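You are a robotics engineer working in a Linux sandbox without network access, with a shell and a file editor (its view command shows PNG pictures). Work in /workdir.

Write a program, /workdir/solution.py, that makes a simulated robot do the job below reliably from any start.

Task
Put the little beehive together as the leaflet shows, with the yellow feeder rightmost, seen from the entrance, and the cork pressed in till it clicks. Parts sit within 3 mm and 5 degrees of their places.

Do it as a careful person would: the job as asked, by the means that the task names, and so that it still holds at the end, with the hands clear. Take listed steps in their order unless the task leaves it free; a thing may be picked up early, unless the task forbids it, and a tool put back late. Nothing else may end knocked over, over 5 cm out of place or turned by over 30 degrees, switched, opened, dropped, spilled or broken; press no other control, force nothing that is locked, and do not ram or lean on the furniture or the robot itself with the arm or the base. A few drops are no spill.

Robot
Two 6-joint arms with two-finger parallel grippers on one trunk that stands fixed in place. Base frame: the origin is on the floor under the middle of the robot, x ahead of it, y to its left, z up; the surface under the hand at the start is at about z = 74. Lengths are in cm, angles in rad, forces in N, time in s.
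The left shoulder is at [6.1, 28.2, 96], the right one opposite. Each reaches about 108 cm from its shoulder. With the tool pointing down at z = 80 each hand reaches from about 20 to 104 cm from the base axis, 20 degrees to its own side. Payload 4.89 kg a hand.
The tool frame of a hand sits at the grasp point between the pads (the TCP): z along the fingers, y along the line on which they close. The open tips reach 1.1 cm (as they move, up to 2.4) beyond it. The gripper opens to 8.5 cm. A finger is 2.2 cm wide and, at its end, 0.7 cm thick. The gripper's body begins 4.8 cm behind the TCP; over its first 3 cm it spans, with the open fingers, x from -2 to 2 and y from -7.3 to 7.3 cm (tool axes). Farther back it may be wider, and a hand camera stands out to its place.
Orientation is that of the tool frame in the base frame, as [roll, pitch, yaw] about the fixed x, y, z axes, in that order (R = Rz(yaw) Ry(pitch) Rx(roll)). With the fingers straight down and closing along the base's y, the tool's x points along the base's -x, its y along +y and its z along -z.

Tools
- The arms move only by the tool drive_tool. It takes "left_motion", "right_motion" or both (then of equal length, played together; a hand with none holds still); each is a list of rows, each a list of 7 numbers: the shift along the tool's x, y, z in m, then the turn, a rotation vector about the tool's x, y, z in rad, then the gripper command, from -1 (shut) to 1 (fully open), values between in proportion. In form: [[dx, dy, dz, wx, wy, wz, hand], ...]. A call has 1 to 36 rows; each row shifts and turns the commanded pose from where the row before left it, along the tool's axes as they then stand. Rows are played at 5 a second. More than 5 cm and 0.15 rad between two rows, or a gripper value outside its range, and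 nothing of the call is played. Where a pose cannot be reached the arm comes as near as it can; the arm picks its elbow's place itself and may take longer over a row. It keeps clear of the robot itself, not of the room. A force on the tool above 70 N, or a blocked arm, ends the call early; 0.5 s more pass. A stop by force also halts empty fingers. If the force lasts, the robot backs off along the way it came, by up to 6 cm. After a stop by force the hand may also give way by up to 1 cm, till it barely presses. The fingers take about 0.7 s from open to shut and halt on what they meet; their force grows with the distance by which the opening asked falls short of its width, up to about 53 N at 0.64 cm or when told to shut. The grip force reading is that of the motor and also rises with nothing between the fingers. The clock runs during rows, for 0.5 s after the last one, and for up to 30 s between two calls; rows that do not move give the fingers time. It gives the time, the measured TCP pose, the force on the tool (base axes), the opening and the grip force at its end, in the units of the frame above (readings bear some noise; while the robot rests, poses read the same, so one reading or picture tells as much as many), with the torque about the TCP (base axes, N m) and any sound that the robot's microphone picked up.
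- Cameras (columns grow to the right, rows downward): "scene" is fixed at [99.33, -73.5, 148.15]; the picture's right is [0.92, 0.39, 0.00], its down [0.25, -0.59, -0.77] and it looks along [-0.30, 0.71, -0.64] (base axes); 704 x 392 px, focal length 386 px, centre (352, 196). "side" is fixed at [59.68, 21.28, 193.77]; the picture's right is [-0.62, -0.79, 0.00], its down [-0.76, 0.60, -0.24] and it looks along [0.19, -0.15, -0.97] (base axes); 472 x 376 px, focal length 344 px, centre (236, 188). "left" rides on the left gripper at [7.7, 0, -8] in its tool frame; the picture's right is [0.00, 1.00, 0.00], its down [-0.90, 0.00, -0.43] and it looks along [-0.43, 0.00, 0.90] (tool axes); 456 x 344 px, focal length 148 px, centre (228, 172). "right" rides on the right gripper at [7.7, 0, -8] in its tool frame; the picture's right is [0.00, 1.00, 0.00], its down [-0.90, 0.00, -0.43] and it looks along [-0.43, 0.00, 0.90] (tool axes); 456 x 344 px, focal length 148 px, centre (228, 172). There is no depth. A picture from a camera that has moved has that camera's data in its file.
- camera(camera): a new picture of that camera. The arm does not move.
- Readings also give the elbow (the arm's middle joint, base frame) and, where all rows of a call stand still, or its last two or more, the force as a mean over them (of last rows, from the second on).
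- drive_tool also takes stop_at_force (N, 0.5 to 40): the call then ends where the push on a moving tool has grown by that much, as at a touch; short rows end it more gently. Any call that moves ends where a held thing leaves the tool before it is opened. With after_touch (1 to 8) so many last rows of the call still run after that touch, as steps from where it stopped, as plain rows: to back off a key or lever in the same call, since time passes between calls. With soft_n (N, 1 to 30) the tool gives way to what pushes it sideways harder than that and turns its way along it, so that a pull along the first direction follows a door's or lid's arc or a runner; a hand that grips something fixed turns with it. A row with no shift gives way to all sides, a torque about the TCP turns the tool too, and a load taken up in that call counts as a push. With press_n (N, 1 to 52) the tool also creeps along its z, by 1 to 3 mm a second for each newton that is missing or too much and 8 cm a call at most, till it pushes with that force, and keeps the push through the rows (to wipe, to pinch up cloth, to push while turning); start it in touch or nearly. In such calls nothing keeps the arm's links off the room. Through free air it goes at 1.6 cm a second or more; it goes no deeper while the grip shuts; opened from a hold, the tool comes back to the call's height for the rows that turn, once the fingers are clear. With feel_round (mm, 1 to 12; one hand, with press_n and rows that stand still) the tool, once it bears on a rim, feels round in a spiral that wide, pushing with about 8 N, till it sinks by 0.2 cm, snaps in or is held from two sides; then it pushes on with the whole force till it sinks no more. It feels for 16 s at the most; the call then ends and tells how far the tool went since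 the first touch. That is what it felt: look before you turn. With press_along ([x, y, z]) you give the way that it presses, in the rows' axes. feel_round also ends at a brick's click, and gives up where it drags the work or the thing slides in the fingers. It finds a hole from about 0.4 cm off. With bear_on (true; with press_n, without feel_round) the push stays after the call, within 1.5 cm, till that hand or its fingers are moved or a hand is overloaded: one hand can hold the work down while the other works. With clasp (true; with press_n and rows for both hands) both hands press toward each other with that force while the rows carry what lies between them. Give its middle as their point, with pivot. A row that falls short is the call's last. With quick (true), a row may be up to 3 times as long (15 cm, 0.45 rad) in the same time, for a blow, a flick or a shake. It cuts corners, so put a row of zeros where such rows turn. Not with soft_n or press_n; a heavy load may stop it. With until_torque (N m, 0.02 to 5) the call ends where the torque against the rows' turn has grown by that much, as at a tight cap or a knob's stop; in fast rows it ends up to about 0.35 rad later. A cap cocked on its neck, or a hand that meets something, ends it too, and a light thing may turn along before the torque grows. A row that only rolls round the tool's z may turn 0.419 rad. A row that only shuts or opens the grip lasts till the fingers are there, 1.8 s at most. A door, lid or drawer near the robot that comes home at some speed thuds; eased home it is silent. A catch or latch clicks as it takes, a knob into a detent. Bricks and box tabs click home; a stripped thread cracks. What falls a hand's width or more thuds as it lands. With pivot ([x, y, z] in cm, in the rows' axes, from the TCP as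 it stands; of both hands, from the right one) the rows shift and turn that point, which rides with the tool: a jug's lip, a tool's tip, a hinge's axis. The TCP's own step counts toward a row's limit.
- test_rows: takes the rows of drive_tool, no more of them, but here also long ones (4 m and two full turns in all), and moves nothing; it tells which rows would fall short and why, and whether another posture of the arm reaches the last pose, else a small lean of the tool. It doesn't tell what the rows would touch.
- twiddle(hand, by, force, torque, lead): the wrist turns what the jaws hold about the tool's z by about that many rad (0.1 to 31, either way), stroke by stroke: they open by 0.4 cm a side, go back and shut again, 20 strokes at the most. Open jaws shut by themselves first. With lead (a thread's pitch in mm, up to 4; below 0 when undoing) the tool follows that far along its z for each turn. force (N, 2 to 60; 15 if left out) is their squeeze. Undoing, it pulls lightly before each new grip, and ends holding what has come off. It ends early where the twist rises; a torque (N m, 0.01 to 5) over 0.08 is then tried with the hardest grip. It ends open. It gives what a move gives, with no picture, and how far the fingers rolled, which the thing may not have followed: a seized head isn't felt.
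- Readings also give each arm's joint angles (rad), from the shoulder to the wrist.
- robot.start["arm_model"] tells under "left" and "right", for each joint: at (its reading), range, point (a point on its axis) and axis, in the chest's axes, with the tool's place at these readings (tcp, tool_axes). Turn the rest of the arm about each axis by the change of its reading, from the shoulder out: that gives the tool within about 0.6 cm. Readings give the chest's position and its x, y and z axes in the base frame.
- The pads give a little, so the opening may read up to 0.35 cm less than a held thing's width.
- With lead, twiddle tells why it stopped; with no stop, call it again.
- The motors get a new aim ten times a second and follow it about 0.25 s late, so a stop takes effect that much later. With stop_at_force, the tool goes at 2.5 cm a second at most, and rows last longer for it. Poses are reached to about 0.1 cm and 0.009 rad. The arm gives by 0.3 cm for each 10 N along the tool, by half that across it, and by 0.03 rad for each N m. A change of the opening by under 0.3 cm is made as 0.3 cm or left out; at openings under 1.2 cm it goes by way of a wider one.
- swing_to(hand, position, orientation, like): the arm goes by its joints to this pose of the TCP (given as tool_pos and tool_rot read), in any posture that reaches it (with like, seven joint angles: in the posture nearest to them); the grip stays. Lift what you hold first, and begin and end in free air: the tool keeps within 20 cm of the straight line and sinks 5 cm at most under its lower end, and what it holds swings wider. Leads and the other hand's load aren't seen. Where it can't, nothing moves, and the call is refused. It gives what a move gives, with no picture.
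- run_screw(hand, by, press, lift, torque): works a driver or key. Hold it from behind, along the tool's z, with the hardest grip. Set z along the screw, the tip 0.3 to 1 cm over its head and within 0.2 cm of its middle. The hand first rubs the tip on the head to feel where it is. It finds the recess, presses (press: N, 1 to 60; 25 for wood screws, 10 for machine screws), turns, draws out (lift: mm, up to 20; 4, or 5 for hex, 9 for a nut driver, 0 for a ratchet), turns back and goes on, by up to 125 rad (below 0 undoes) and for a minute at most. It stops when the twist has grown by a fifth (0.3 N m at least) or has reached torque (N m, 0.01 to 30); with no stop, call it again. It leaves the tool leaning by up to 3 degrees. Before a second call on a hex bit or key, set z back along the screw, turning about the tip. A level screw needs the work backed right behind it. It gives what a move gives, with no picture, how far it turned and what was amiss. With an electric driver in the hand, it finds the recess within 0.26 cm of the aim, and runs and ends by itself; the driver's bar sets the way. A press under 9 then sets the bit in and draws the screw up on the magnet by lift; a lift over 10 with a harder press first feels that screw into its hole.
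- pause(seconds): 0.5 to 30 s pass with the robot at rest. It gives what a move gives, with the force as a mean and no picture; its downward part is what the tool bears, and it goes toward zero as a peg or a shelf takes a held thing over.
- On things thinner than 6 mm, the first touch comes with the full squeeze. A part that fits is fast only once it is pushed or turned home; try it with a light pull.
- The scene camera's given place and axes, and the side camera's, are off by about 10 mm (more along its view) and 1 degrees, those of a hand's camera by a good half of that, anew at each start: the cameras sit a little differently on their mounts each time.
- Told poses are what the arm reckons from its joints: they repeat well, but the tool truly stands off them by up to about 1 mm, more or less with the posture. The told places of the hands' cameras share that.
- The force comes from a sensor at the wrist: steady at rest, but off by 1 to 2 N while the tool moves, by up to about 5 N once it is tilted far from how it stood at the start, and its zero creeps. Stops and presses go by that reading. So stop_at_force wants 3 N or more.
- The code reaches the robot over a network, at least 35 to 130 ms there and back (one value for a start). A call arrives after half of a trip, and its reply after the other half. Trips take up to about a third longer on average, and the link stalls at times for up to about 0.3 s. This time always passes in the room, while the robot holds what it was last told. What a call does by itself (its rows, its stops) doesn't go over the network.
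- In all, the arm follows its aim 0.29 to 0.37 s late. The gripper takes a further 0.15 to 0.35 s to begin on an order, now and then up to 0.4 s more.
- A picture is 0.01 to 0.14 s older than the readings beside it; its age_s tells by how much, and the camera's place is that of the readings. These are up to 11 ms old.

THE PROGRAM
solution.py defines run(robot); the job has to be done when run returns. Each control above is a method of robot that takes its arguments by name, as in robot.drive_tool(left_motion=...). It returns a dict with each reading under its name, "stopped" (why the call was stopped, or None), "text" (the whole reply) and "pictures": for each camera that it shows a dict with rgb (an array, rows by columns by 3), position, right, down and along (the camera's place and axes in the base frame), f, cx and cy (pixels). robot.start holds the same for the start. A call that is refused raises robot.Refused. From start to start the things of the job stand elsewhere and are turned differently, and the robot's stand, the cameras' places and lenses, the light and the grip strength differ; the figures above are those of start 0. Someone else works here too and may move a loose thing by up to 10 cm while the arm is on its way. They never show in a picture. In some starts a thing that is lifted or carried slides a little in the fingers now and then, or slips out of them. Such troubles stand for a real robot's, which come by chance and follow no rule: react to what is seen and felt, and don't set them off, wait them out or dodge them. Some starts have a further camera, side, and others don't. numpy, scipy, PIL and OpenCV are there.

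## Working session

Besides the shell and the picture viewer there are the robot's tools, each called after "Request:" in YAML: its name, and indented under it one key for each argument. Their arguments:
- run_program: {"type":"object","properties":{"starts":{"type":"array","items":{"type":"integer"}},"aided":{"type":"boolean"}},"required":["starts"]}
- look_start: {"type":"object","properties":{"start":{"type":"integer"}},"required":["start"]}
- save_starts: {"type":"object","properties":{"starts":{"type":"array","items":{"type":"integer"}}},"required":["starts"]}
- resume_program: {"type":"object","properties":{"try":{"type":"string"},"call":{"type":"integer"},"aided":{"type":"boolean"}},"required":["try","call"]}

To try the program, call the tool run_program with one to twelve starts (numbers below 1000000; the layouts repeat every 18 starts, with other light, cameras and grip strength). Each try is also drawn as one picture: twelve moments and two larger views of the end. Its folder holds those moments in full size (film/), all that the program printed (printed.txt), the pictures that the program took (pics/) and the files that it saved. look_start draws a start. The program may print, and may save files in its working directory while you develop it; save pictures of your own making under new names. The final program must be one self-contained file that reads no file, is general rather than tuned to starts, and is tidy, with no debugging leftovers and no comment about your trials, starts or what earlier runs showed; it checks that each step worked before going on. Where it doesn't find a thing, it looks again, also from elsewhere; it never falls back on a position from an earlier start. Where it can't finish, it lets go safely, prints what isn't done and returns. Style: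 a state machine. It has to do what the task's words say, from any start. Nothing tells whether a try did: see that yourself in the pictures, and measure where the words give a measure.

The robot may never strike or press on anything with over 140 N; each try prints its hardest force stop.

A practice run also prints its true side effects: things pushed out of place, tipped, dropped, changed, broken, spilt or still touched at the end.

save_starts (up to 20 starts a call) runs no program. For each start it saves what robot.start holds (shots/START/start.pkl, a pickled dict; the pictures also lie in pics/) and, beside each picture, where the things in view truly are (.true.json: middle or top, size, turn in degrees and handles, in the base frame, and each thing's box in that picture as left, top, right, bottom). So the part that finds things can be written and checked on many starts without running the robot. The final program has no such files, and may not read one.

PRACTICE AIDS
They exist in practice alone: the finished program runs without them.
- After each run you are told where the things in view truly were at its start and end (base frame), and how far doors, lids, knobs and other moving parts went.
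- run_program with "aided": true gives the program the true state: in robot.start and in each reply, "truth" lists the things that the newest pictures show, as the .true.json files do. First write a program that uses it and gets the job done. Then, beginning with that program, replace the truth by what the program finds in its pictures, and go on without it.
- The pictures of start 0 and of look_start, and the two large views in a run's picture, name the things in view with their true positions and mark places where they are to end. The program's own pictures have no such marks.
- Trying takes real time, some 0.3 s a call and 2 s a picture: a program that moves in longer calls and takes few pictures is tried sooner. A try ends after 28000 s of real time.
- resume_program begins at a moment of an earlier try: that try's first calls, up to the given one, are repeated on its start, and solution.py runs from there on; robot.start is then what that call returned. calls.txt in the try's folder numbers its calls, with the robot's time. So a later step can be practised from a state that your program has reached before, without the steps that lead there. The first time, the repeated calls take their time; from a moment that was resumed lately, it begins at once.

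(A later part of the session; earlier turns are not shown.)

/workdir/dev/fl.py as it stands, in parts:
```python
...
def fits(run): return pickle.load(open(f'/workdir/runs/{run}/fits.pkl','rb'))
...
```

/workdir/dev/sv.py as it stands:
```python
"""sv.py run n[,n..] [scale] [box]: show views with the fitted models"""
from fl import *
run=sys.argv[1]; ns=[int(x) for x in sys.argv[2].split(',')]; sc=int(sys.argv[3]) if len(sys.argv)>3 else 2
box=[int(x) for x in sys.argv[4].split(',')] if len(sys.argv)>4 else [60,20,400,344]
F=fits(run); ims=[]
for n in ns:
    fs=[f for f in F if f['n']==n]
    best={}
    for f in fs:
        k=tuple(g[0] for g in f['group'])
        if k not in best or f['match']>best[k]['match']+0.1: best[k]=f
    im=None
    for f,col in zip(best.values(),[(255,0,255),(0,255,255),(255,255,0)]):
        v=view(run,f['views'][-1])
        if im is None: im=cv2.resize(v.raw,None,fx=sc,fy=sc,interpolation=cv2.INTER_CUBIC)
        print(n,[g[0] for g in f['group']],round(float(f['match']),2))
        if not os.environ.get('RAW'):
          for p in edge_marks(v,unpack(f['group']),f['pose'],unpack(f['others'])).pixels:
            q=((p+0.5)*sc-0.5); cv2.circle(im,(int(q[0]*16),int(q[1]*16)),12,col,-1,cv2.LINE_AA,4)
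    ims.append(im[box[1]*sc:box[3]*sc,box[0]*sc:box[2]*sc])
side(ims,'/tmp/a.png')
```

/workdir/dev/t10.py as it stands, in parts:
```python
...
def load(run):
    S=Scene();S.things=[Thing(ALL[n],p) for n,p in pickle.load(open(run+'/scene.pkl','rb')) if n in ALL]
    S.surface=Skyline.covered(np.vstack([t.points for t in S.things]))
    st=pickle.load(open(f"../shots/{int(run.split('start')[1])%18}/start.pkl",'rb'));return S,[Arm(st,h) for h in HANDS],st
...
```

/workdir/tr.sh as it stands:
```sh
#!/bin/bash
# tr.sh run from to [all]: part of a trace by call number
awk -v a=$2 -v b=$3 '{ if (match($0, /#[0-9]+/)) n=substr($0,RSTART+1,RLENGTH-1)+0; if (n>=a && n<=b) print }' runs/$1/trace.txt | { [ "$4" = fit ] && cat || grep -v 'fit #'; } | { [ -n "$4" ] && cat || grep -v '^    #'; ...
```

Request:
run_program:
  starts: [36,37,38,39,40,41,42,43,44,45,46,47]
  aided: true

```text
start 36: the program ran to its end; ended at 849 s after 547 calls; force stops 0; side effects: none; picture: runs/012_start36/film.png
truly, at the start (base frame, cm): hive floor middle [81.9, 9.7, 75.9], turned -85.0 degrees; entrance block middle [99.5, 5.3, 75.0], turned 68.0 degrees; deep hive box middle [95.9, 53.5, 79.8], turned 87.0 degrees; deep frame middle [68.6, 49.2, 80.5], turned -8.0 degrees; deep frame middle [77.1, 48.0, 80.5], turned -8.0 degrees; deep frame middle [81.4, 47.4, 80.5], turned -8.0 degrees; frame feeder middle [72.9, 48.6, 80.5], turned -8.0 degrees; queen excluder middle [72.2, 30.8, 75.5], turned 0.0 degrees; shallow hive box middle [94.8, -31.5, 78.2], turned 112.0 degrees; shallow frame middle [67.1, -32.8, 78.9], turned 12.0 degrees; shallow frame middle [71.3, -31.9, 78.9], turned 12.0 degrees; shallow frame middle [75.5, -31.0, 78.9], turned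 12.0 degrees; shallow frame middle [95.6, -13.3, 77.3], turned 45.0 degrees; inner cover middle [93.3, 28.5, 75.5], turned -2.0 degrees; hive roof middle [72.5, -13.3, 76.7], turned 5.0 degrees; cork bung middle [89.0, -3.8, 75.1], turned 4.0 degrees
truly, at the end (base frame, cm): hive floor middle [81.9, 9.7, 75.9], turned -85.0 degrees; entrance block middle [77.1, 9.3, 76.2], turned 96.0 degrees; deep hive box middle [83.3, 9.9, 83.0], turned 96.0 degrees; deep frame middle [83.5, 8.2, 83.1], turned -85.0 degrees; deep frame middle [82.8, 15.2, 83.1], turned -85.0 degrees; deep frame middle [83.1, 11.7, 83.1], turned -84.0 degrees; frame feeder middle [83.8, 4.7, 83.1], turned -84.0 degrees; queen excluder middle [83.3, 9.9, 89.8], turned -84.0 degrees; shallow hive box middle [83.4, 10.0, 94.9], turned 96.0 degrees; shallow frame middle [82.9, 15.2, 95.0], turned 96.0 degrees; shallow frame middle [83.3, 11.7, 95.0], turned 96.0 degrees; shallow frame middle [83.6, 8.2, 95.0], turned 96.0 degrees; shallow frame middle [83.9, 4.7, 95.0], turned 96.0 degrees; inner cover middle [83.5, 10.0, 100.1], turned 96.0 degrees; hive roof middle [83.5, 9.9, 103.7], turned 96.0 degrees; cork bung middle [83.5, 10.0, 99.9], turned -14.0 degrees
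#152 grasp TROUBLE Trouble('the feeder left the fingers')
#285 seat TROUBLE Trouble("the queen excluder doesn't go into its place")
#473 check TROUBLE Trouble("the hive isn't seen where it stood")
The hive is built.
calls 547 real 1021

start 37: the program ran to its end; ended at 959 s after 634 calls; force stops 0; side effects: none; picture: runs/012_start37/film.png
truly, at the start (base frame, cm): hive floor middle [84.3, -0.5, 75.9], turned -93.0 degrees; entrance block middle [64.3, -1.4, 75.0], turned -119.0 degrees; deep hive box middle [99.0, 42.9, 79.8], turned -18.0 degrees; deep frame middle [66.4, 41.4, 80.5], turned -8.0 degrees; deep frame middle [74.9, 40.2, 80.5], turned -8.0 degrees; deep frame middle [79.2, 39.6, 80.5], turned -8.0 degrees; frame feeder middle [70.7, 40.8, 80.5], turned -8.0 degrees; queen excluder middle [74.0, 23.7, 75.5], turned -5.0 degrees; shallow hive box middle [96.4, -43.0, 78.2], turned -94.0 degrees; shallow frame middle [64.2, -41.7, 77.3], turned -5.0 degrees; shallow frame middle [92.1, -19.7, 77.3], turned 28.0 degrees; shallow frame middle [77.1, -40.2, 78.9], turned -12.0 degrees; shallow frame middle [101.3, -9.7, 77.3], turned 168.0 degrees; inner cover middle [96.5, 21.7, 75.5], turned 28.0 degrees; hive roof middle [74.0, -20.8, 76.7], turned 3.0 degrees; cork bung middle [66.5, 12.5, 75.1], turned 102.0 degrees
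truly, at the end (base frame, cm): hive floor middle [77.4, 0.4, 75.9], turned 105.0 degrees; entrance block middle [82.1, 1.6, 76.2], turned -75.0 degrees; deep hive box middle [76.0, 0.1, 83.0], turned -75.0 degrees; deep frame middle [77.4, -5.0, 83.1], turned -75.0 degrees; deep frame middle [76.5, -1.7, 83.1], turned -75.0 degrees; deep frame middle [75.5, 1.7, 83.1], turned -75.0 degrees; frame feeder middle [74.6, 5.1, 83.1], turned -75.0 degrees; queen excluder middle [75.9, 0.0, 89.8], turned -75.0 degrees; shallow hive box middle [76.0, 0.0, 94.9], turned -75.0 degrees; shallow frame middle [75.6, 1.7, 95.0], turned 105.0 degrees; shallow frame middle [77.4, -5.1, 95.0], turned 105.0 degrees; shallow frame middle [76.4, -1.8, 95.0], turned -75.0 degrees; shallow frame middle [74.6, 5.0, 95.0], turned 105.0 degrees; inner cover middle [76.1, -0.1, 100.1], turned -75.0 degrees; hive roof middle [76.1, -0.2, 103.7], turned -75.0 degrees; cork bung middle [76.1, -0.1, 99.9], turned 95.0 degrees
#287 seat TROUBLE Trouble("the queen excluder doesn't go into its place")
#397 seat TROUBLE Trouble("the queen excluder doesn't go into its place")
The hive is built.
calls 634 real 1141

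start 38: the program ran to its end; ended at 629 s after 396 calls; force stops 0; side effects: none; picture: runs/012_start38/film.png
truly, at the start (base frame, cm): hive floor middle [80.5, 5.4, 75.9], turned 84.0 degrees; entrance block middle [63.2, -0.9, 75.0], turned -89.0 degrees; deep hive box middle [101.1, 49.0, 79.8], turned 103.0 degrees; deep frame middle [70.6, 43.7, 80.5], turned -20.0 degrees; deep frame middle [78.7, 40.8, 80.5], turned -20.0 degrees; deep frame middle [82.7, 39.3, 80.5], turned -20.0 degrees; frame feeder middle [74.6, 42.2, 80.5], turned -20.0 degrees; queen excluder middle [73.3, 24.0, 75.5], turned 0.0 degrees; shallow hive box middle [97.1, -35.0, 78.2], turned -151.0 degrees; shallow frame middle [68.1, -31.9, 78.9], turned -10.0 degrees; shallow frame middle [72.4, -32.6, 78.9], turned -10.0 degrees; shallow frame middle [76.6, -33.4, 78.9], turned -10.0 degrees; shallow frame middle [93.2, -16.9, 77.3], turned 144.0 degrees; inner cover middle [105.0, 18.4, 75.5], turned 2.0 degrees; hive roof middle [72.7, -14.8, 76.7], turned 3.0 degrees; cork bung middle [65.0, 12.0, 75.1], turned 175.0 degrees
truly, at the end (base frame, cm): hive floor middle [80.5, 5.4, 75.9], turned 84.0 degrees; entrance block middle [85.4, 4.8, 76.2], turned -96.0 degrees; deep hive box middle [79.1, 5.5, 83.0], turned 84.0 degrees; deep frame middle [78.5, 0.2, 83.1], turned -96.0 degrees; deep frame middle [78.9, 3.7, 83.1], turned -96.0 degrees; deep frame middle [79.2, 7.2, 83.1], turned -96.0 degrees; frame feeder middle [79.6, 10.7, 83.1], turned -96.0 degrees; queen excluder middle [79.1, 5.6, 89.8], turned -96.0 degrees; shallow hive box middle [79.2, 5.7, 94.9], turned -96.0 degrees; shallow frame middle [79.0, 3.9, 95.0], turned -96.0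 degrees; shallow frame middle [79.7, 10.9, 95.0], turned -96.0 degrees; shallow frame middle [79.3, 7.4, 95.0], turned -96.0 degrees; shallow frame middle [78.6, 0.5, 95.0], turned 84.0 degrees; inner cover middle [79.3, 5.8, 100.1], turned 84.0 degrees; hive roof middle [79.2, 5.8, 103.7], turned -96.0 degrees; cork bung middle [79.3, 5.8, 99.9], turned 167.0 degrees
The hive is built.
calls 396 real 717

start 39: the program ran to its end; ended at 653 s after 375 calls; force stops 0; side effects: none; picture: runs/012_start39/film.png
truly, at the start (base frame, cm): hive floor middle [83.5, 0.0, 75.9], turned -90.0 degrees; entrance block middle [66.0, 7.7, 75.0], turned -170.0 degrees; deep hive box middle [99.3, 41.3, 79.8], turned 26.0 degrees; deep frame middle [70.3, 38.5, 80.5], turned -9.0 degrees; deep frame middle [78.8, 37.1, 80.5], turned -9.0 degrees; deep frame middle [83.0, 36.4, 80.5], turned -9.0 degrees; frame feeder middle [74.5, 37.8, 80.5], turned -9.0 degrees; queen excluder middle [74.9, 19.6, 75.5], turned 7.0 degrees; shallow hive box middle [94.9, -39.8, 78.2], turned 117.0 degrees; shallow frame middle [69.3, -45.7, 77.3], turned -101.0 degrees; shallow frame middle [62.4, -26.7, 77.3], turned 177.0 degrees; shallow frame middle [98.1, -15.9, 77.3], turned -157.0 degrees; shallow frame middle [79.7, -36.5, 78.9], turned 0.0 degrees; inner cover middle [105.5, 11.6, 75.5], turned -162.0 degrees; hive roof middle [74.5, -19.5, 76.7], turned 0.0 degrees; cork bung middle [90.7, -16.2, 75.1], turned 48.0 degrees
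truly, at the end (base frame, cm): hive floor middle [83.5, 0.0, 75.9], turned -90.0 degrees; entrance block middle [78.6, -0.1, 76.2], turned -90.0 degrees; deep hive box middle [84.9, -0.1, 83.0], turned -90.0 degrees; deep frame middle [84.9, 5.2, 83.1], turned -90.0 degrees; deep frame middle [84.9, 1.7, 83.1], turned -90.0 degrees; deep frame middle [84.8, -1.7, 83.1], turned -90.0 degrees; frame feeder middle [84.9, -5.3, 83.1], turned -90.0 degrees; queen excluder middle [84.8, 0.0, 89.8], turned -90.0 degrees; shallow hive box middle [84.9, 0.1, 94.9], turned 90.0 degrees; shallow frame middle [84.9, -1.7, 95.0], turned -90.0 degrees; shallow frame middle [84.8, 5.3, 95.0], turned -90.0 degrees; shallow frame middle [95.8, -25.3, 79.3], turned 168.0 degrees; shallow frame middle [84.9, 1.9, 95.0], turned 90.0 degrees; inner cover middle [105.5, 11.6, 75.5], turned -162.0 degrees; hive roof middle [74.5, -19.5, 76.7], turned 0.0 degrees; cork bung middle [90.7, -16.2, 75.1], turned 48.0 degrees
#65 grasp TROUBLE Trouble('the deep box left the fingers')
#337 carry TROUBLE Trouble('the shallow frame left the fingers')
Not done (no grasp and no way were found for the next part): shallow frame, inner cover, cork, roof
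calls 375 real 794

start 40: the program ran to its end; ended at 778 s after 447 calls; force stops 0; side effects: none; picture: runs/012_start40/film.png
truly, at the start (base frame, cm): hive floor middle [97.9, -2.5, 75.9], turned -24.0 degrees; entrance block middle [72.2, 6.9, 75.0], turned -155.0 degrees; deep hive box middle [102.8, 42.7, 79.8], turned 118.0 degrees; deep frame middle [65.8, 37.5, 80.5], turned 7.0 degrees; deep frame middle [74.3, 38.5, 80.5], turned 7.0 degrees; deep frame middle [78.6, 39.0, 80.5], turned 7.0 degrees; frame feeder middle [70.1, 38.0, 80.5], turned 7.0 degrees; queen excluder middle [71.0, 18.5, 75.5], turned 0.0 degrees; shallow hive box middle [98.1, -40.2, 78.2], turned 151.0 degrees; shallow frame middle [66.5, -36.3, 78.9], turned -3.0 degrees; shallow frame middle [70.8, -36.6, 78.9], turned -3.0 degrees; shallow frame middle [93.0, -20.7, 77.3], turned -32.0 degrees; shallow frame middle [79.4, -37.1, 78.9], turned -3.0 degrees; inner cover middle [93.8, 20.4, 75.5], turned 1.0 degrees; hive roof middle [72.6, -18.6, 76.7], turned -1.0 degrees; cork bung middle [79.2, -4.9, 75.1], turned 135.0 degrees
truly, at the end (base frame, cm): hive floor middle [79.5, 0.1, 75.9], turned 90.0 degrees; entrance block middle [84.4, 0.1, 76.2], turned -90.0 degrees; deep hive box middle [77.9, 0.0, 83.0], turned 90.0 degrees; deep frame middle [77.9, 1.7, 83.1], turned -90.0 degrees; deep frame middle [77.9, -1.8, 83.1], turned 90.0 degrees; deep frame middle [77.9, -5.3, 83.1], turned -90.0 degrees; frame feeder middle [77.9, 5.2, 83.1], turned -90.0 degrees; queen excluder middle [77.9, -0.1, 89.8], turned -90.0 degrees; shallow hive box middle [77.8, -0.1, 94.9], turned -90.0 degrees; shallow frame middle [77.8, 5.1, 95.0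], turned 90.0 degrees; shallow frame middle [77.8, 1.6, 95.0], turned 90.0 degrees; shallow frame middle [77.9, -5.4, 95.0], turned -90.0 degrees; shallow frame middle [77.9, -1.9, 95.0], turned -90.0 degrees; inner cover middle [77.9, -0.2, 100.1], turned -90.0 degrees; hive roof middle [77.9, -0.1, 103.7], turned -90.0 degrees; cork bung middle [77.9, -0.2, 99.9], turned 114.0 degrees
The hive is built.
calls 447 real 925

start 41: the program ran to its end; ended at 861 s after 560 calls; force stops 0; side effects: none; picture: runs/012_start41/film.png
truly, at the start (base frame, cm): hive floor middle [86.7, -9.6, 75.9], turned -95.0 degrees; entrance block middle [104.1, -3.5, 75.0], turned -30.0 degrees; deep hive box middle [101.5, 34.6, 79.8], turned -160.0 degrees; deep frame middle [68.0, 24.5, 80.5], turned 9.0 degrees; deep frame middle [76.5, 25.9, 80.5], turned 9.0 degrees; deep frame middle [80.7, 26.6, 80.5], turned 9.0 degrees; frame feeder middle [72.3, 25.2, 80.5], turned 9.0 degrees; queen excluder middle [73.3, 9.0, 75.5], turned 0.0 degrees; shallow hive box middle [93.3, -57.1, 78.2], turned 168.0 degrees; shallow frame middle [63.7, -46.2, 78.4], turned -155.0 degrees; shallow frame middle [72.2, -55.8, 77.3], turned 97.0 degrees; shallow frame middle [76.7, -45.2, 78.1], turned -90.0 degrees; shallow frame middle [92.6, -30.9, 77.3], turned 56.0 degrees; inner cover middle [98.4, 10.1, 75.5], turned -6.0 degrees; hive roof middle [75.9, -29.1, 76.7], turned 1.0 degrees; cork bung middle [69.4, -11.5, 75.1], turned -72.0 degrees
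truly, at the end (base frame, cm): hive floor middle [74.0, -8.2, 75.9], turned -179.0 degrees; entrance block middle [74.0, -3.3, 76.2], turned 1.0 degrees; deep hive box middle [74.1, -9.6, 83.0], turned -179.0 degrees; deep frame middle [79.2, -9.5, 83.1], turned 1.0 degrees; deep frame middle [75.9, -9.5, 83.1], turned 1.0 degrees; deep frame middle [72.3, -9.6, 83.1], turned 0.0 degrees; frame feeder middle [68.8, -9.7, 83.1], turned 1.0 degrees; queen excluder middle [74.2, -9.5, 89.8], turned 1.0 degrees; shallow hive box middle [74.2, -9.4, 94.9], turned -179.0 degrees; shallow frame middle [76.0, -9.5, 95.0], turned -179.0 degrees; shallow frame middle [69.0, -9.5, 95.0], turned -179.0 degrees; shallow frame middle [79.3, -9.4, 95.0], turned 1.0 degrees; shallow frame middle [72.5, -9.5, 95.0], turned 1.0 degrees; inner cover middle [74.1, -9.5, 100.1], turned 1.0 degrees; hive roof middle [74.2, -9.5, 103.7], turned 1.0 degrees; cork bung middle [74.1, -9.5, 99.9], turned -47.0 degrees
#214 seat TROUBLE Trouble("the deep frame doesn't go into its place")
The hive is built.
calls 560 real 1035

start 42: the program ran to its end; ended at 723 s after 420 calls; force stops 0; side effects: none; picture: runs/012_start42/film.png
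truly, at the start (base frame, cm): hive floor middle [83.1, 0.1, 75.9], turned 13.0 degrees; entrance block middle [67.1, 6.3, 75.0], turned -163.0 degrees; deep hive box middle [101.4, 40.8, 79.8], turned -175.0 degrees; deep frame middle [71.4, 42.3, 80.5], turned -29.0 degrees; deep frame middle [79.0, 38.1, 80.5], turned -29.0 degrees; deep frame middle [82.7, 36.1, 80.5], turned -29.0 degrees; frame feeder middle [75.2, 40.2, 80.5], turned -29.0 degrees; queen excluder middle [72.2, 19.8, 75.5], turned 1.0 degrees; shallow hive box middle [98.1, -42.9, 78.2], turned -12.0 degrees; shallow frame middle [68.8, -39.1, 78.9], turned -10.0 degrees; shallow frame middle [63.2, -40.7, 77.3], turned -179.0 degrees; shallow frame middle [97.3, -21.5, 77.3], turned 140.0 degrees; shallow frame middle [81.5, -41.3, 78.9], turned -10.0 degrees; inner cover middle [100.1, 20.3, 75.5], turned -10.0 degrees; hive roof middle [73.6, -22.9, 76.7], turned -1.0 degrees; cork bung middle [67.8, 0.7, 75.1], turned -124.0 degrees
truly, at the end (base frame, cm): hive floor middle [79.4, -0.4, 75.9], turned 75.0 degrees; entrance block middle [84.0, -1.6, 76.2], turned -105.0 degrees; deep hive box middle [77.8, 0.0, 83.0], turned 75.0 degrees; deep frame middle [76.5, -5.1, 83.1], turned -105.0 degrees; deep frame middle [77.5, -1.7, 83.1], turned -105.0 degrees; deep frame middle [78.2, 1.7, 83.1], turned -105.0 degrees; frame feeder middle [79.2, 5.0, 83.1], turned -105.0 degrees; queen excluder middle [77.9, 0.1, 89.8], turned 75.0 degrees; shallow hive box middle [77.9, 0.1, 94.9], turned 75.0 degrees; shallow frame middle [78.3, 1.8, 95.0], turned 75.0 degrees; shallow frame middle [76.5, -5.0, 95.0], turned -105.0 degrees; shallow frame middle [79.1, 5.2, 95.0], turned 75.0 degrees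; shallow frame middle [77.4, -1.5, 95.0], turned 75.0 degrees; inner cover middle [78.0, 0.2, 100.1], turned -105.0 degrees; hive roof middle [78.0, 0.3, 103.7], turned -105.0 degrees; cork bung middle [78.0, 0.2, 99.9], turned -116.0 degrees
The hive is built.
calls 420 real 887

start 43: the program ran to its end; ended at 660 s after 405 calls; force stops 0; side effects: none; picture: runs/012_start43/film.png
truly, at the start (base frame, cm): hive floor middle [82.5, 6.4, 75.9], turned -90.0 degrees; entrance block middle [64.9, 8.5, 75.0], turned -65.0 degrees; deep hive box middle [94.8, 43.0, 79.8], turned 7.0 degrees; deep frame middle [66.5, 44.3, 80.5], turned 5.0 degrees; deep frame middle [75.1, 45.1, 80.5], turned 5.0 degrees; deep frame middle [79.4, 45.5, 80.5], turned 5.0 degrees; frame feeder middle [70.8, 44.7, 80.5], turned 5.0 degrees; queen excluder middle [74.0, 26.1, 75.5], turned -1.0 degrees; shallow hive box middle [95.3, -12.5, 78.2], turned -174.0 degrees; shallow frame middle [85.2, -29.0, 77.3], turned -29.0 degrees; shallow frame middle [93.7, -39.9, 77.3], turned 102.0 degrees; shallow frame middle [73.3, -28.1, 78.1], turned -82.0 degrees; shallow frame middle [94.7, -28.8, 77.3], turned 42.0 degrees; inner cover middle [105.6, 19.0, 75.5], turned 64.0 degrees; hive roof middle [74.5, -14.5, 76.7], turned 0.0 degrees; cork bung middle [68.0, -3.3, 75.1], turned -167.0 degrees
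truly, at the end (base frame, cm): hive floor middle [82.5, 6.4, 75.9], turned -91.0 degrees; entrance block middle [77.6, 6.4, 76.2], turned -90.0 degrees; deep hive box middle [84.1, 6.4, 83.0], turned -91.0 degrees; deep frame middle [84.1, 11.7, 83.1], turned -91.0 degrees; deep frame middle [84.0, 4.7, 83.1], turned -91.0 degrees; deep frame middle [84.1, 8.1, 83.1], turned -91.0 degrees; frame feeder middle [84.1, 1.2, 83.1], turned -91.0 degrees; queen excluder middle [84.2, 6.4, 89.8], turned -91.0 degrees; shallow hive box middle [84.3, 6.4, 94.9], turned -91.0 degrees; shallow frame middle [84.2, 4.7, 95.0], turned -91.0 degrees; shallow frame middle [84.4, 8.2, 95.0], turned 89.0 degrees; shallow frame middle [84.2, 1.2, 95.0], turned -91.0 degrees; shallow frame middle [84.4, 11.7, 95.0], turned 89.0 degrees; inner cover middle [84.4, 6.3, 100.1], turned 89.0 degrees; hive roof middle [84.3, 6.3, 103.7], turned 89.0 degrees; cork bung middle [84.4, 6.3, 99.9], turned -147.0 degrees
The hive is built.
calls 405 real 910

start 44: the program ran to its end; ended at 737 s after 479 calls; force stops 0; side effects: none; picture: runs/012_start44/film.png
truly, at the start (base frame, cm): hive floor middle [81.4, -5.6, 75.9], turned -89.0 degrees; entrance block middle [67.2, -1.9, 75.0], turned -54.0 degrees; deep hive box middle [95.6, 37.4, 79.8], turned 145.0 degrees; deep frame middle [65.7, 29.2, 80.5], turned 3.0 degrees; deep frame middle [74.2, 29.7, 80.5], turned 3.0 degrees; deep frame middle [78.5, 30.0, 80.5], turned 3.0 degrees; frame feeder middle [70.0, 29.5, 80.5], turned 3.0 degrees; queen excluder middle [77.0, 13.0, 75.5], turned 6.0 degrees; shallow hive box middle [97.1, -45.7, 78.2], turned 111.0 degrees; shallow frame middle [70.4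, -41.2, 78.9], turned -1.0 degrees; shallow frame middle [74.7, -41.3, 78.9], turned -1.0 degrees; shallow frame middle [79.0, -41.3, 78.9], turned -1.0 degrees; shallow frame middle [83.3, -41.4, 78.9], turned -1.0 degrees; inner cover middle [107.3, 9.7, 75.5], turned -56.0 degrees; hive roof middle [73.6, -24.1, 76.7], turned 2.0 degrees; cork bung middle [67.7, -11.7, 75.1], turned -30.0 degrees
truly, at the end (base frame, cm): hive floor middle [81.4, -5.5, 75.9], turned -89.0 degrees; entrance block middle [76.5, -5.5, 76.2], turned -89.0 degrees; deep hive box middle [82.9, -5.5, 83.0], turned 91.0 degrees; deep frame middle [82.8, -0.3, 83.1], turned 91.0 degrees; deep frame middle [83.0, -7.2, 83.1], turned 91.0 degrees; deep frame middle [82.8, -3.7, 83.1], turned 91.0 degrees; frame feeder middle [83.1, -10.7, 83.1], turned 91.0 degrees; queen excluder middle [82.9, -5.5, 89.8], turned 91.0 degrees; shallow hive box middle [82.9, -5.4, 94.9], turned 91.0 degrees; shallow frame middle [82.8, -0.2, 95.0], turned 91.0 degrees; shallow frame middle [82.9, -10.7, 95.0], turned 91.0 degrees; shallow frame middle [82.9, -7.2, 95.0], turned 91.0 degrees; shallow frame middle [82.8, -3.6, 95.0], turned 91.0 degrees; inner cover middle [82.9, -5.4, 100.1], turned -89.0 degrees; hive roof middle [83.0, -5.4, 103.7], turned -89.0 degrees; cork bung middle [82.9, -5.4, 99.9], turned -29.0 degrees
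#151 check BAD deep frame aside 0.53 proud 0.33
The hive is built.
calls 479 real 837

start 45: the program ran to its end; ended at 114 s after 56 calls; force stops 0; side effects: none; picture: runs/012_start45/film.png
truly, at the start (base frame, cm): hive floor middle [81.1, -0.1, 75.9], turned -93.0 degrees; entrance block middle [68.6, 4.2, 75.0], turned 89.0 degrees; deep hive box middle [101.8, 38.7, 79.8], turned -9.0 degrees; deep frame middle [67.6, 43.2, 80.5], turned -19.0 degrees; deep frame middle [75.7, 40.4, 80.5], turned -19.0 degrees; deep frame middle [79.8, 39.0, 80.5], turned -19.0 degrees; frame feeder middle [71.6, 41.8, 80.5], turned -19.0 degrees; queen excluder middle [75.3, 19.3, 75.5], turned 3.0 degrees; shallow hive box middle [92.9, -30.4, 78.2], turned -93.0 degrees; shallow frame middle [66.5, -41.1, 78.9], turned -3.0 degrees; shallow frame middle [70.8, -41.3, 78.9], turned -3.0 degrees; shallow frame middle [75.1, -41.6, 78.9], turned -3.0 degrees; shallow frame middle [99.2, -13.9, 77.3], turned -86.0 degrees; inner cover middle [104.2, 15.8, 75.5], turned -12.0 degrees; hive roof middle [72.4, -18.7, 76.7], turned 2.0 degrees; cork bung middle [68.1, -4.1, 75.1], turned 52.0 degrees
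truly, at the end (base frame, cm): hive floor middle [81.1, -0.1, 75.9], turned -93.0 degrees; entrance block middle [68.6, 4.2, 75.0], turned 89.0 degrees; deep hive box middle [101.8, 38.7, 79.8], turned -9.0 degrees; deep frame middle [67.6, 43.2, 80.5], turned -19.0 degrees; deep frame middle [75.7, 40.4, 80.5], turned -19.0 degrees; deep frame middle [79.8, 39.0, 80.5], turned -19.0 degrees; frame feeder middle [71.6, 41.8, 80.5], turned -19.0 degrees; queen excluder middle [75.3, 19.3, 75.5], turned 3.0 degrees; shallow hive box middle [92.9, -30.4, 78.2], turned -93.0 degrees; shallow frame middle [66.5, -41.1, 78.9], turned -3.0 degrees; shallow frame middle [70.8, -41.3, 78.9], turned -3.0 degrees; shallow frame middle [75.1, -41.6, 78.9], turned -3.0 degrees; shallow frame middle [99.2, -13.9, 77.3], turned -86.0 degrees; inner cover middle [104.2, 15.8, 75.5], turned -12.0 degrees; hive roof middle [72.4, -18.7, 76.7], turned 2.0 degrees; cork bung middle [68.1, -4.1, 75.1], turned 52.0 degrees
Not done (not found: deep frame, feeder): entrance block, deep box, deep frame, deep frame, deep frame, feeder, queen excluder, shallow box, shallow frame, shallow frame, shallow frame, shallow frame, inner cover, cork, roof
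calls 56 real 250

start 46: the program ran to its end; ended at 748 s after 461 calls; force stops 0; side effects: none; picture: runs/012_start46/film.png
truly, at the start (base frame, cm): hive floor middle [79.0, 0.3, 75.9], turned -92.0 degrees; entrance block middle [65.4, 1.9, 75.0], turned 78.0 degrees; deep hive box middle [96.2, 40.9, 79.8], turned 113.0 degrees; deep frame middle [65.6, 37.4, 80.5], turned 2.0 degrees; deep frame middle [74.1, 37.7, 80.5], turned 2.0 degrees; deep frame middle [78.4, 37.9, 80.5], turned 2.0 degrees; frame feeder middle [69.8, 37.5, 80.5], turned 2.0 degrees; queen excluder middle [73.5, 20.7, 75.5], turned 11.0 degrees; shallow hive box middle [98.7, -20.3, 78.2], turned -105.0 degrees; shallow frame middle [65.2, -35.5, 78.9], turned 2.0 degrees; shallow frame middle [74.2, -46.3, 77.3], turned -82.0 degrees; shallow frame middle [88.9, -41.0, 77.3], turned -139.0 degrees; shallow frame middle [78.1, -35.1, 78.9], turned 2.0 degrees; inner cover middle [98.6, 19.5, 75.5], turned -9.0 degrees; hive roof middle [74.5, -19.5, 76.7], turned 0.0 degrees; cork bung middle [102.0, -4.4, 75.1], turned 71.0 degrees
truly, at the end (base frame, cm): hive floor middle [78.8, 0.3, 75.9], turned -92.0 degrees; entrance block middle [74.0, 0.5, 76.2], turned 89.0 degrees; deep hive box middle [80.3, 0.2, 83.0], turned 88.0 degrees; deep frame middle [80.1, -1.5, 83.1], turned -92.0 degrees; deep frame middle [80.4, 5.4, 83.1], turned -92.0 degrees; deep frame middle [80.3, 2.0, 83.1], turned -92.0 degrees; frame feeder middle [80.1, -5.0, 83.1], turned -92.0 degrees; queen excluder middle [80.2, 0.3, 89.8], turned -92.0 degrees; shallow hive box middle [80.1, 0.4, 94.9], turned -92.0 degrees; shallow frame middle [79.9, -4.8, 95.0],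 turned 88.0 degrees; shallow frame middle [80.1, 2.2, 95.0], turned -92.0 degrees; shallow frame middle [80.2, 5.7, 95.0], turned -92.0 degrees; shallow frame middle [80.0, -1.3, 95.0], turned 89.0 degrees; inner cover middle [80.0, 0.5, 100.1], turned -91.0 degrees; hive roof middle [80.1, 0.6, 103.7], turned -92.0 degrees; cork bung middle [80.0, 0.5, 99.9], turned 73.0 degrees
#126 grasp TROUBLE Trouble("the deep frame wasn't between the fingers")
#197 seat TROUBLE Trouble("the hive isn't seen where it stood")
#413 press TROUBLE Trouble('stopped in row 2 (right hand): the held thing left the tool; the commanded pose is now the measured one')
The hive is built.
calls 461 real 885

start 47: the program ran to its end; ended at 725 s after 449 calls; force stops 0; side effects: none; picture: runs/012_start47/film.png
truly, at the start (base frame, cm): hive floor middle [83.5, 10.0, 75.9], turned -90.0 degrees; entrance block middle [69.7, 16.6, 75.0], turned 122.0 degrees; deep hive box middle [95.3, 52.5, 79.8], turned 10.0 degrees; deep frame middle [67.0, 48.3, 80.5], turned -6.0 degrees; deep frame middle [75.5, 47.4, 80.5], turned -6.0 degrees; deep frame middle [79.8, 47.0, 80.5], turned -6.0 degrees; frame feeder middle [71.3, 47.9, 80.5], turned -6.0 degrees; queen excluder middle [72.9, 30.9, 75.5], turned -2.0 degrees; shallow hive box middle [96.1, -30.3, 78.2], turned 125.0 degrees; shallow frame middle [67.4, -25.2, 78.9], turned 3.0 degrees; shallow frame middle [62.4, -23.4, 77.3], turned 3.0 degrees; shallow frame middle [74.7, -36.4, 77.3], turned -108.0 degrees; shallow frame middle [96.7, 2.8, 77.3], turned 9.0 degrees; inner cover middle [98.6, 30.6, 75.5], turned -161.0 degrees; hive roof middle [77.2, -8.6, 76.7], turned 2.0 degrees; cork bung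 middle [66.8, 4.2, 75.1], turned 27.0 degrees
truly, at the end (base frame, cm): hive floor middle [83.5, 10.0, 75.9], turned -90.0 degrees; entrance block middle [78.6, 10.0, 76.2], turned 90.0 degrees; deep hive box middle [85.1, 10.1, 83.0], turned -90.0 degrees; deep frame middle [85.1, 15.4, 83.1], turned -90.0 degrees; deep frame middle [85.1, 11.9, 83.1], turned -90.0 degrees; deep frame middle [85.0, 8.4, 83.1], turned -90.0 degrees; frame feeder middle [85.1, 4.8, 83.1], turned -90.0 degrees; queen excluder middle [85.1, 10.2, 89.8], turned -90.0 degrees; shallow hive box middle [98.1, -20.4, 78.2], turned 62.0 degrees; shallow frame middle [67.4, -25.2, 78.9], turned 3.0 degrees; shallow frame middle [62.4, -23.4, 77.3], turned 3.0 degrees; shallow frame middle [74.7, -36.4, 77.3], turned -108.0 degrees; shallow frame middle [96.7, 2.8, 77.3], turned 9.0 degrees; inner cover middle [98.6, 30.6, 75.5], turned -161.0 degrees; hive roof middle [77.2, -8.6, 76.7], turned 2.0 degrees; cork bung middle [66.8, 4.2, 75.1], turned 27.0 degrees
#234 grasp TROUBLE Trouble("the shallow box wasn't between the fingers")
#239 grasp TROUBLE Trouble("the shallow box wasn't between the fingers")
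#244 grasp TROUBLE Trouble("the shallow box wasn't between the fingers")
#334 seat TROUBLE Trouble("the hive isn't seen where it stood")
#435 seat TROUBLE Trouble("the shallow box doesn't go into its place")
Not done (the shallow box doesn't go into its place): shallow box, shallow frame, shallow frame, shallow frame, shallow frame, inner cover, cork, roof
calls 449 real 972
```

```bash
cd /workdir
ls runs/012_start38; python - <<'E'
import pickle
F=pickle.load(open('/workdir/runs/012_start38/fits.pkl','rb'))
print(F[-1]['truth'][:2])
E
cat runs/012_start38/printed.txt | head; grep -h CHECKED runs/012_start38/trace.txt runs/012_start46/trace.txt | cut -c1-150
```

```text
calls.txt
film
film.png
fits.pkl
pics
printed.txt
solution.py
trace.txt
[{'name': 'hive floor', 'centre': [80.5, 5.4, 75.9], 'size': [17.6, 17.0, 3.8], 'yaw': 84.0, 'tilt': 0, 'foot_top_z': [74.0, 77.8]}, {'name': 'entrance block', 'centre': [85.4, 4.8, 76.2], 'size': [7.0, 1.2, 2.0], 'yaw': -96.0, 'tilt': 0, 'foot_top_z': [75.2, 77.1]}]
The hive is built.
calls 396 real 717
  CHECKED entrance block m 0.72 0.73 aside 0.09 proud 0.01 OK err [0.02 0.01 0.04] yaw -0.1 tilt 0.0/0
  CHECKED deep box m 0.79 0.79 aside 0.04 proud 0.04 OK err [-0.   -0.06  0.08] yaw -0.2 tilt 0.0/0
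  CHECKED deep frame m 0.72 0.74 aside 0.01 proud -0.04 OK err [ 0.02 -0.05  0.13] yaw 0.0 tilt 0.0/0
  CHECKED deep frame m 0.71 0.74 aside 0.03 proud -0.03 OK err [ 0.02 -0.01  0.12] yaw -0.0 tilt 0.0/0
  CHECKED deep frame m 0.69 0.71 aside 0.03 proud -0.04 OK err [ 0.07 -0.02  0.13] yaw -0.1 tilt 0.1/0
  CHECKED feeder m 0.67 0.80 aside 0.19 proud 0.15 OK err [ 0.06 -0.01  0.16] yaw -0.1 tilt 0.2/0
  CHECKED queen excluder m 0.76 0.76 aside 0.10 proud 0.03 OK err [ 0.09 -0.14  0.07] yaw -0.2 tilt 0.1/0
  CHECKED shallow box m 0.61 0.61 aside 0.02 proud 0.02 OK err [ 0.03 -0.05  0.1 ] yaw 0.1 tilt 0.0/0
  CHECKED shallow frame m 0.71 0.74 aside 0.03 proud 0.06 OK err [ 0.06 -0.05  0.12] yaw 0.1 tilt 0.0/0
  CHECKED shallow frame m 0.65 0.77 aside 0.03 proud -0.01 OK err [ 0.   -0.07  0.12] yaw 0.1 tilt 0.1/0
  CHECKED shallow frame m 0.66 0.75 aside 0.06 proud 0.03 OK err [ 0.04 -0.12  0.09] yaw 0.1 tilt 0.1/0
  CHECKED shallow frame m 0.75 0.78 aside 0.04 proud -0.02 OK err [ 0.01 -0.08  0.09] yaw -0.1 tilt 0.2/0
  CHECKED inner cover m 0.73 0.73 aside 0.07 proud -0.03 OK err [ 0.02 -0.09  0.13] yaw 0.1 tilt 0.1/0
  CHECKED cork m 0.69 0.70 aside 0.01 proud 0.07 OK err [ 0.02  0.01 -0.15] yaw 7.1 tilt 0.1/0
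  CHECKED roof m 0.84 0.84 aside 0.13 proud 0.01 OK err [0.1  0.08 0.11] yaw 0.0 tilt 0.0/0
  CHECKED entrance block m 0.78 0.80 aside 0.03 proud 0.01 OK err [-0.07 -0.01  0.03] yaw -0.5 tilt 0.1/0
  CHECKED deep box m 0.84 0.84 aside 0.07 proud 0.08 OK err [0.12 0.06 0.05] yaw 0.4 tilt 0.0/0
  CHECKED deep frame m 0.67 0.72 aside 0.02 proud -0.01 OK err [0.02 0.07 0.1 ] yaw 0.3 tilt 0.1/0
  CHECKED deep frame m 0.78 0.78 aside 0.09 proud 0.02 OK err [-0.01  0.08  0.14] yaw 0.4 tilt 0.1/0
  CHECKED deep frame m 0.72 0.73 aside 0.04 proud -0.03 OK err [0.1  0.07 0.12] yaw 0.4 tilt 0.0/0
  CHECKED feeder m 0.82 0.84 aside 0.05 proud 0.02 OK err [-0.03  0.07  0.14] yaw -0.5 tilt 0.2/0
  CHECKED queen excluder m 0.77 0.77 aside 0.04 proud 0.06 OK err [0.04 0.06 0.05] yaw 0.4 tilt 0.1/0
  CHECKED shallow box m 0.57 0.57 aside 0.03 proud 0.08 OK err [0.02 0.05 0.08] yaw 0.4 tilt 0.0/0
  CHECKED shallow frame m 0.61 0.68 aside 0.06 proud 0.03 OK err [0.12 0.1  0.08] yaw 0.4 tilt 0.0/0
  CHECKED shallow frame m 0.56 0.69 aside 0.11 proud 0.18 OK err [0.01 0.04 0.11] yaw -0.6 tilt 0.0/0
  CHECKED shallow frame m 0.69 0.72 aside 0.05 proud 0.03 OK err [-0.07  0.07  0.15] yaw -0.4 tilt 0.1/0
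  CHECKED shallow frame m 0.71 0.70 aside 0.03 proud 0.02 OK err [0.04 0.08 0.16] yaw -0.4 tilt 0.1/0
  CHECKED inner cover m 0.75 0.75 aside 0.06 proud 0.08 OK err [-0.01  0.05  0.  ] yaw 0.5 tilt 0.0/0
  CHECKED cork m 0.70 0.71 aside 0.04 proud 0.02 OK err [ 0.04  0.08 -0.24] yaw -73.5 tilt 0.0/0
  CHECKED roof m 0.83 0.83 aside 0.15 proud 0.09 OK err [-0.02 -0.15  0.1 ] yaw 0.7 tilt 0.0/0
```

View /workdir/runs/012_start39/film.png

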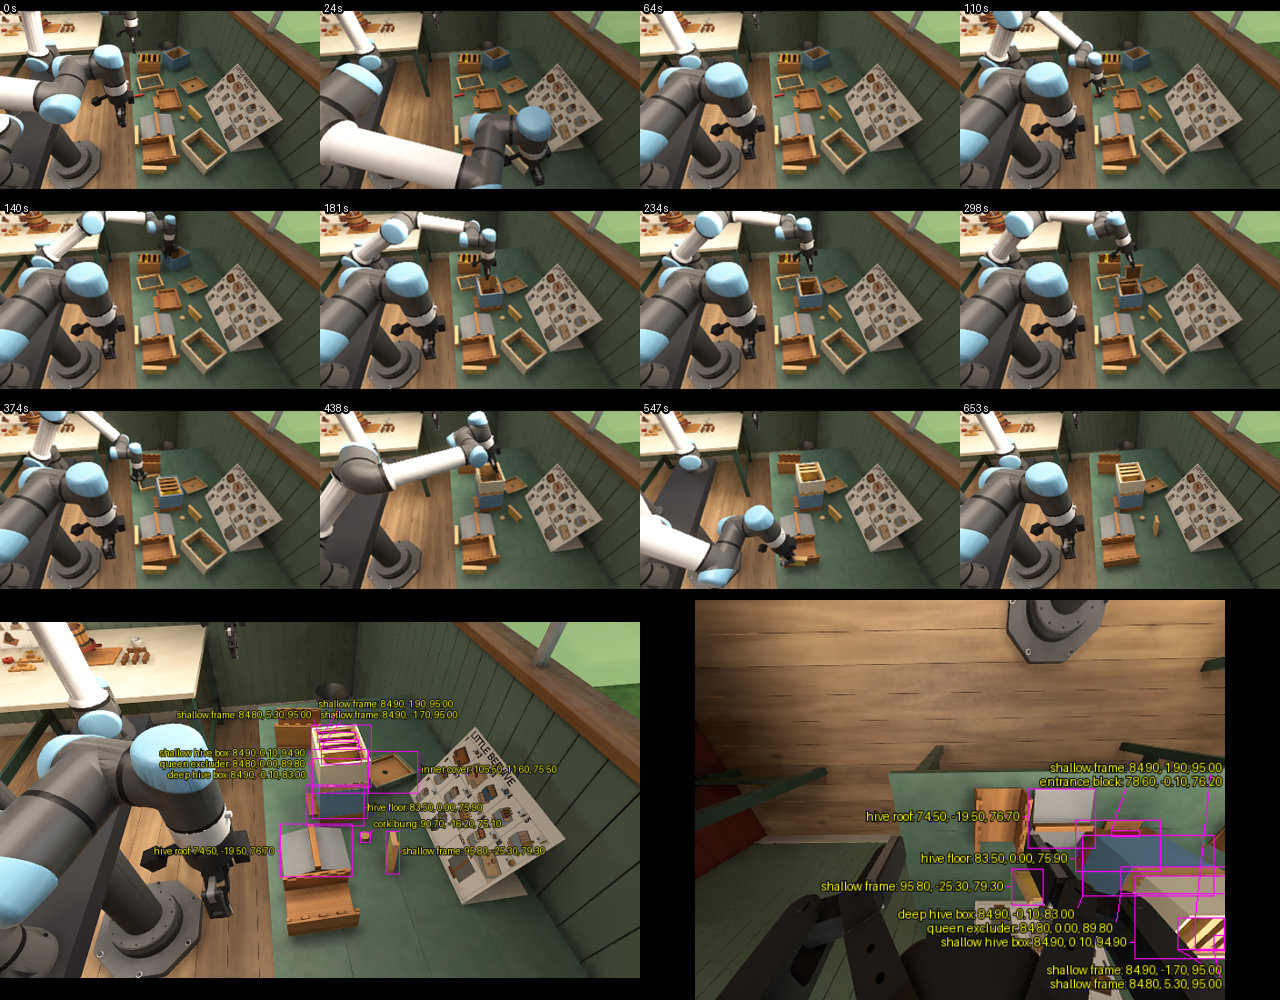

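```bash
cd /workdir && head -24 runs/012_start45/trace.txt | grep -v '^    #' | cut -c1-120; grep -n "Pinch" runs/012_start47/trace.txt | tail -9 | sed -e 's/Pinch(\(.*\), heading=\(....\)[0-9]*, width.*drawback=[0-9.]*)/\1 h\2/' | cut -c1-220; ./tr.sh 012_start47 228 246 all
```

```text
SURVEY #0 real 0
   roof [ 72.52 -18.67  74.09   0.22  -0.33   1.65]
   deep box [101.81  38.77  74.11   0.01  -0.09 170.61]
   shallow box [ 92.98 -30.4   74.08   0.08  -0.05  87.42]
   queen excluder [75.28 19.35 74.09 -0.04  0.21  2.57]
   inner cover [104.22  15.86  74.12  -0.    -0.48 168.22]
   floor [ 82.69  -0.14  74.06   0.18   0.21 -93.04]
   shallow rack [ 73.11 -41.45  74.06  -0.05  -0.1   -2.96]
   shallow frame [ 99.38 -14.05  74.18  -2.29   0.39  94.45]
   shallow frame [ 66.74 -41.01  75.59   0.39  -0.43  -2.51]
   shallow frame [ 74.98 -41.66  75.81   0.13   1.3   -2.94]
   shallow frame [ 71.18 -41.39  75.65  -0.7   -1.67  -3.27]
   entrance block [68.67  4.29 74.19  0.12  0.09 89.52]
   cork [68.2  -4.02 74.08 -0.06 -0.04 -0.17]
475:== queen excluder at [ 72.98  31.    73.99   0.48   0.17 177.61] left lean 0 cant 0 x=0, y=6.4, bottom=1.0 h1.57 open 3.0/3.0 cost 0.3 -> hive [85.07 10.12 88.36 -0.09  0.13 90.04] attempt 1
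537:== shallow box at [ 96.04 -30.15  74.04  -0.21   0.14 125.01] right lean 20 cant 0 Pinch(x=-8.2, y=0, bottom=5.5, heading=0, width=1.2, openings=(3.0, 2.0), drawback=0.0) open 3.0/3.0 cost 0.7 -> hive [85.09 10.08 90
556:== shallow box at [ 96.01 -30.88  74.12  -0.64   0.48 123.24] right lean 10 cant 0 Pinch(x=-8.2, y=3.3, bottom=5.5, heading=0, width=1.2, openings=(3.0, 2.0), drawback=0.6599999999999999) open 3.0/3.0 cost 0.9 -> hiv
570:== shallow box at [ 95.65 -30.88  74.71   1.67   0.54 123.15] right lean 20 cant 0 Pinch(x=-8.2, y=3.3, bottom=5.5, heading=0, width=1.2, openings=(3.0, 2.0), drawback=0.6599999999999999) open 3.0/3.0 cost 1.8 -> hiv
583:== shallow box at [ 95.47 -31.01  74.58   2.36   0.23 124.14] right lean 20 cant 0 Pinch(x=-8.2, y=0, bottom=5.5, heading=0, width=1.2, openings=(3.0, 2.0), drawback=0.0) open 3.0/3.0 cost 1.9 -> hive [85.09 10.08 90
591:== shallow box at [ 96.81 -29.78  74.83  -0.75  -1.04 123.33] right lean 20 cant 0 Pinch(x=-8.2, y=0, bottom=5.5, heading=0, width=1.2, openings=(3.0, 2.0), drawback=0.0) open 3.0/3.0 cost 1.9 -> hive [85.09 10.08 90
941:== shallow box at [ 98.15 -20.11  74.83  -1.11  -0.39  60.1 ] right lean 20 cant 0 x=0, y=6.05, bottom=5.5 h1.57 open 3.7/3.7 cost 1.8 -> hive [85.51 10.95 90.68 -0.01  0.   88.05] attempt 10
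951:== shallow box at [ 97.19 -19.42  74.87   0.37  -1.13  60.04] right lean 20 cant 0 x=0, y=6.05, bottom=5.5 h1.57 open 3.7/3.7 cost 1.8 -> hive [85.51 10.95 90.68 -0.01  0.   88.05] attempt 11
1305:== shallow box at [ 98.08 -19.95  74.87   0.3   -1.08  59.82] right lean 20 cant 0 x=-3.5, y=6.05, bottom=5.5 h1.57 open 3.7/3.7 cost 1.8 -> hive [85.42 10.56 90.76 -0.   -0.   86.64] attempt 13
 #228 t413 l rows 16 [55.92, 46.17, 108.05] w 3.0 F [0.3, -0.8, 0.4] T [0.14, 0.0, -0.02]
 #229 t417 r rows 16 [99.89, -37.21, 85.88] w 8.52 F [0.4, 0.6, -0.6] T [-0.04, 0.04, -0.01]
 #230 t419 r rows 2 [99.89, -37.23, 85.88] w 2.96 F [0.4, 0.9, -0.7] T [-0.08, 0.02, -0.02]
 locate shallow box True err [-0.11 -0.54 0.12] yaw -1.8 tilt 0.7/0
GRASP #231 real 598
 #232 t421 r rows 2 [99.81, -38.17, 85.84] w 2.96 F [0.8, 1.0, -0.7] T [-0.11, 0.09, -0.04]
 #233 t424 r rows 9 sf4 [99.78, -38.11, 82.4] w 2.96 F [0.5, 0.7, -0.5] T [-0.06, 0.03, -0.01]
 locate shallow box False err [-0.11 -0.54 0.12] yaw -1.8 tilt 0.7/0
 TROUBLE Trouble("the shallow box wasn't between the fingers")
RECOVER #234 real 602
 #235 t428 r rows 12 sf14 [99.77, -38.09, 87.24] w 2.96 F [0.7, 0.9, -1.0] T [-0.08, 0.04, -0.04]
CHOOSE #235 real 604
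== shallow box at [ 96.01 -30.88 74.12 -0.64 0.48 123.24] right lean 10 cant 0 Pinch(x=-8.2, y=3.3, bottom=5.5, heading=0, width=1.2, openings=(3.0, 2.0), drawback=0.6599
APPROACH #235 real 605
 #236 t430 r rows 3 [97.36, -39.7, 87.23] w 2.96 F [0.8, 0.5, -0.1] T [-0.05, 0.1, -0.01]
 locate shallow box True err [-0.35 -0.6 0.71] yaw -1.8 tilt 1.4/0
GRASP #237 real 608
 #238 t432 r rows 2 [97.19, -39.85, 87.18] w 2.96 F [0.0, 0.1, -0.5] T [-0.01, -0.01, -0.02]
 #239 t434 r rows 11 sf4 [97.27, -39.91, 83.91] w 2.96 F [0.3, 0.7, 0.4] T [-0.01, 0.07, -0.04]  TOUCH
 TROUBLE Trouble("the shallow box wasn't between the fingers")
RECOVER #239 real 610
 #240 t437 r rows 10 sf14 [97.23, -39.9, 87.92] w 2.96 F [0.2, 0.8, -0.5] T [-0.11, 0.01, -0.03]
CHOOSE #240 real 611
== shallow box at [ 95.65 -30.88 74.71 1.67 0.54 123.15] right lean 20 cant 0 Pinch(x=-8.2, y=3.3, bottom=5.5, heading=0, width=1.2, openings=(3.0, 2.0), drawback=0.65999
APPROACH #240 real 613
 #241 t440 r rows 3 [96.86, -40.08, 88.03] w 2.96 F [0.7, 0.7, -0.8] T [-0.09, 0.05, -0.01]
 locate shallow box True err [-0.5 -0.56 0.58] yaw -1.8 tilt 1.9/0
GRASP #242 real 616
 #243 t441 r rows 2 [96.87, -40.14, 88.04] w 2.96 F [0.7, 0.7, -0.8] T [-0.08, 0.07, -0.02]
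 #244 t444 r rows 14 sf4 [96.9, -40.24, 84.02] w 2.96 F [0.7, 1.0, -0.4] T [-0.07, 0.1, -0.03]  TOUCH
 TROUBLE Trouble("the shallow box wasn't between the fingers")
RECOVER #244 real 617
 #245 t447 r rows 10 sf14 [96.9, -40.27, 87.88] w 2.96 F [0.6, 0.8, -1.2] T [-0.08, 0.02, -0.03]
CHOOSE #245 real 619
== shallow box at [ 95.47 -31.01 74.58 2.36 0.23 124.14] right lean 20 cant 0 Pinch(x=-8.2, y=0, bottom=5.5, heading=0, width=1.2, openings=(3.0, 2.0), drawback=0.0) open
APPROACH #245 real 621
 #246 t454 r rows 30 [99.65, -38.4, 87.98] w 2.96 F [0.9, 0.6, -0.8] T [-0.06, 0.1, -0.01]
```

```bash
cd /workdir && export OMP_NUM_THREADS=1 OPENBLAS_NUM_THREADS=1; ./tr.sh 012_start47 231 234 fit | grep fit; cd dev; python sv.py 012_start47 231,234 2 40,0,400,300
```

```text
 fit #231 n1 match 0.19 3 moved [-0.07 0.2 0.21 -0.44 -1.09 -0.64]
 fit #231 n1 match 0.37 12 moved [-0.58 0.44 0.12 0.11 0.64 -1.77]
 fit #231 n1 match 0.44 5 moved [-0.06 0.07 0.06 0.45 0.3 -0.6 ]
 fit #234 n1 match 0.26 3 moved [-0.06 0.11 0.22 -0.31 0.67 -0.35]
 fit #234 n1 match 0.33 12 moved [-0.01 -0.3 0.18 0.17 0.22 -1.35]
231 ['shallow box'] 0.37
234 ['shallow box'] 0.26
```

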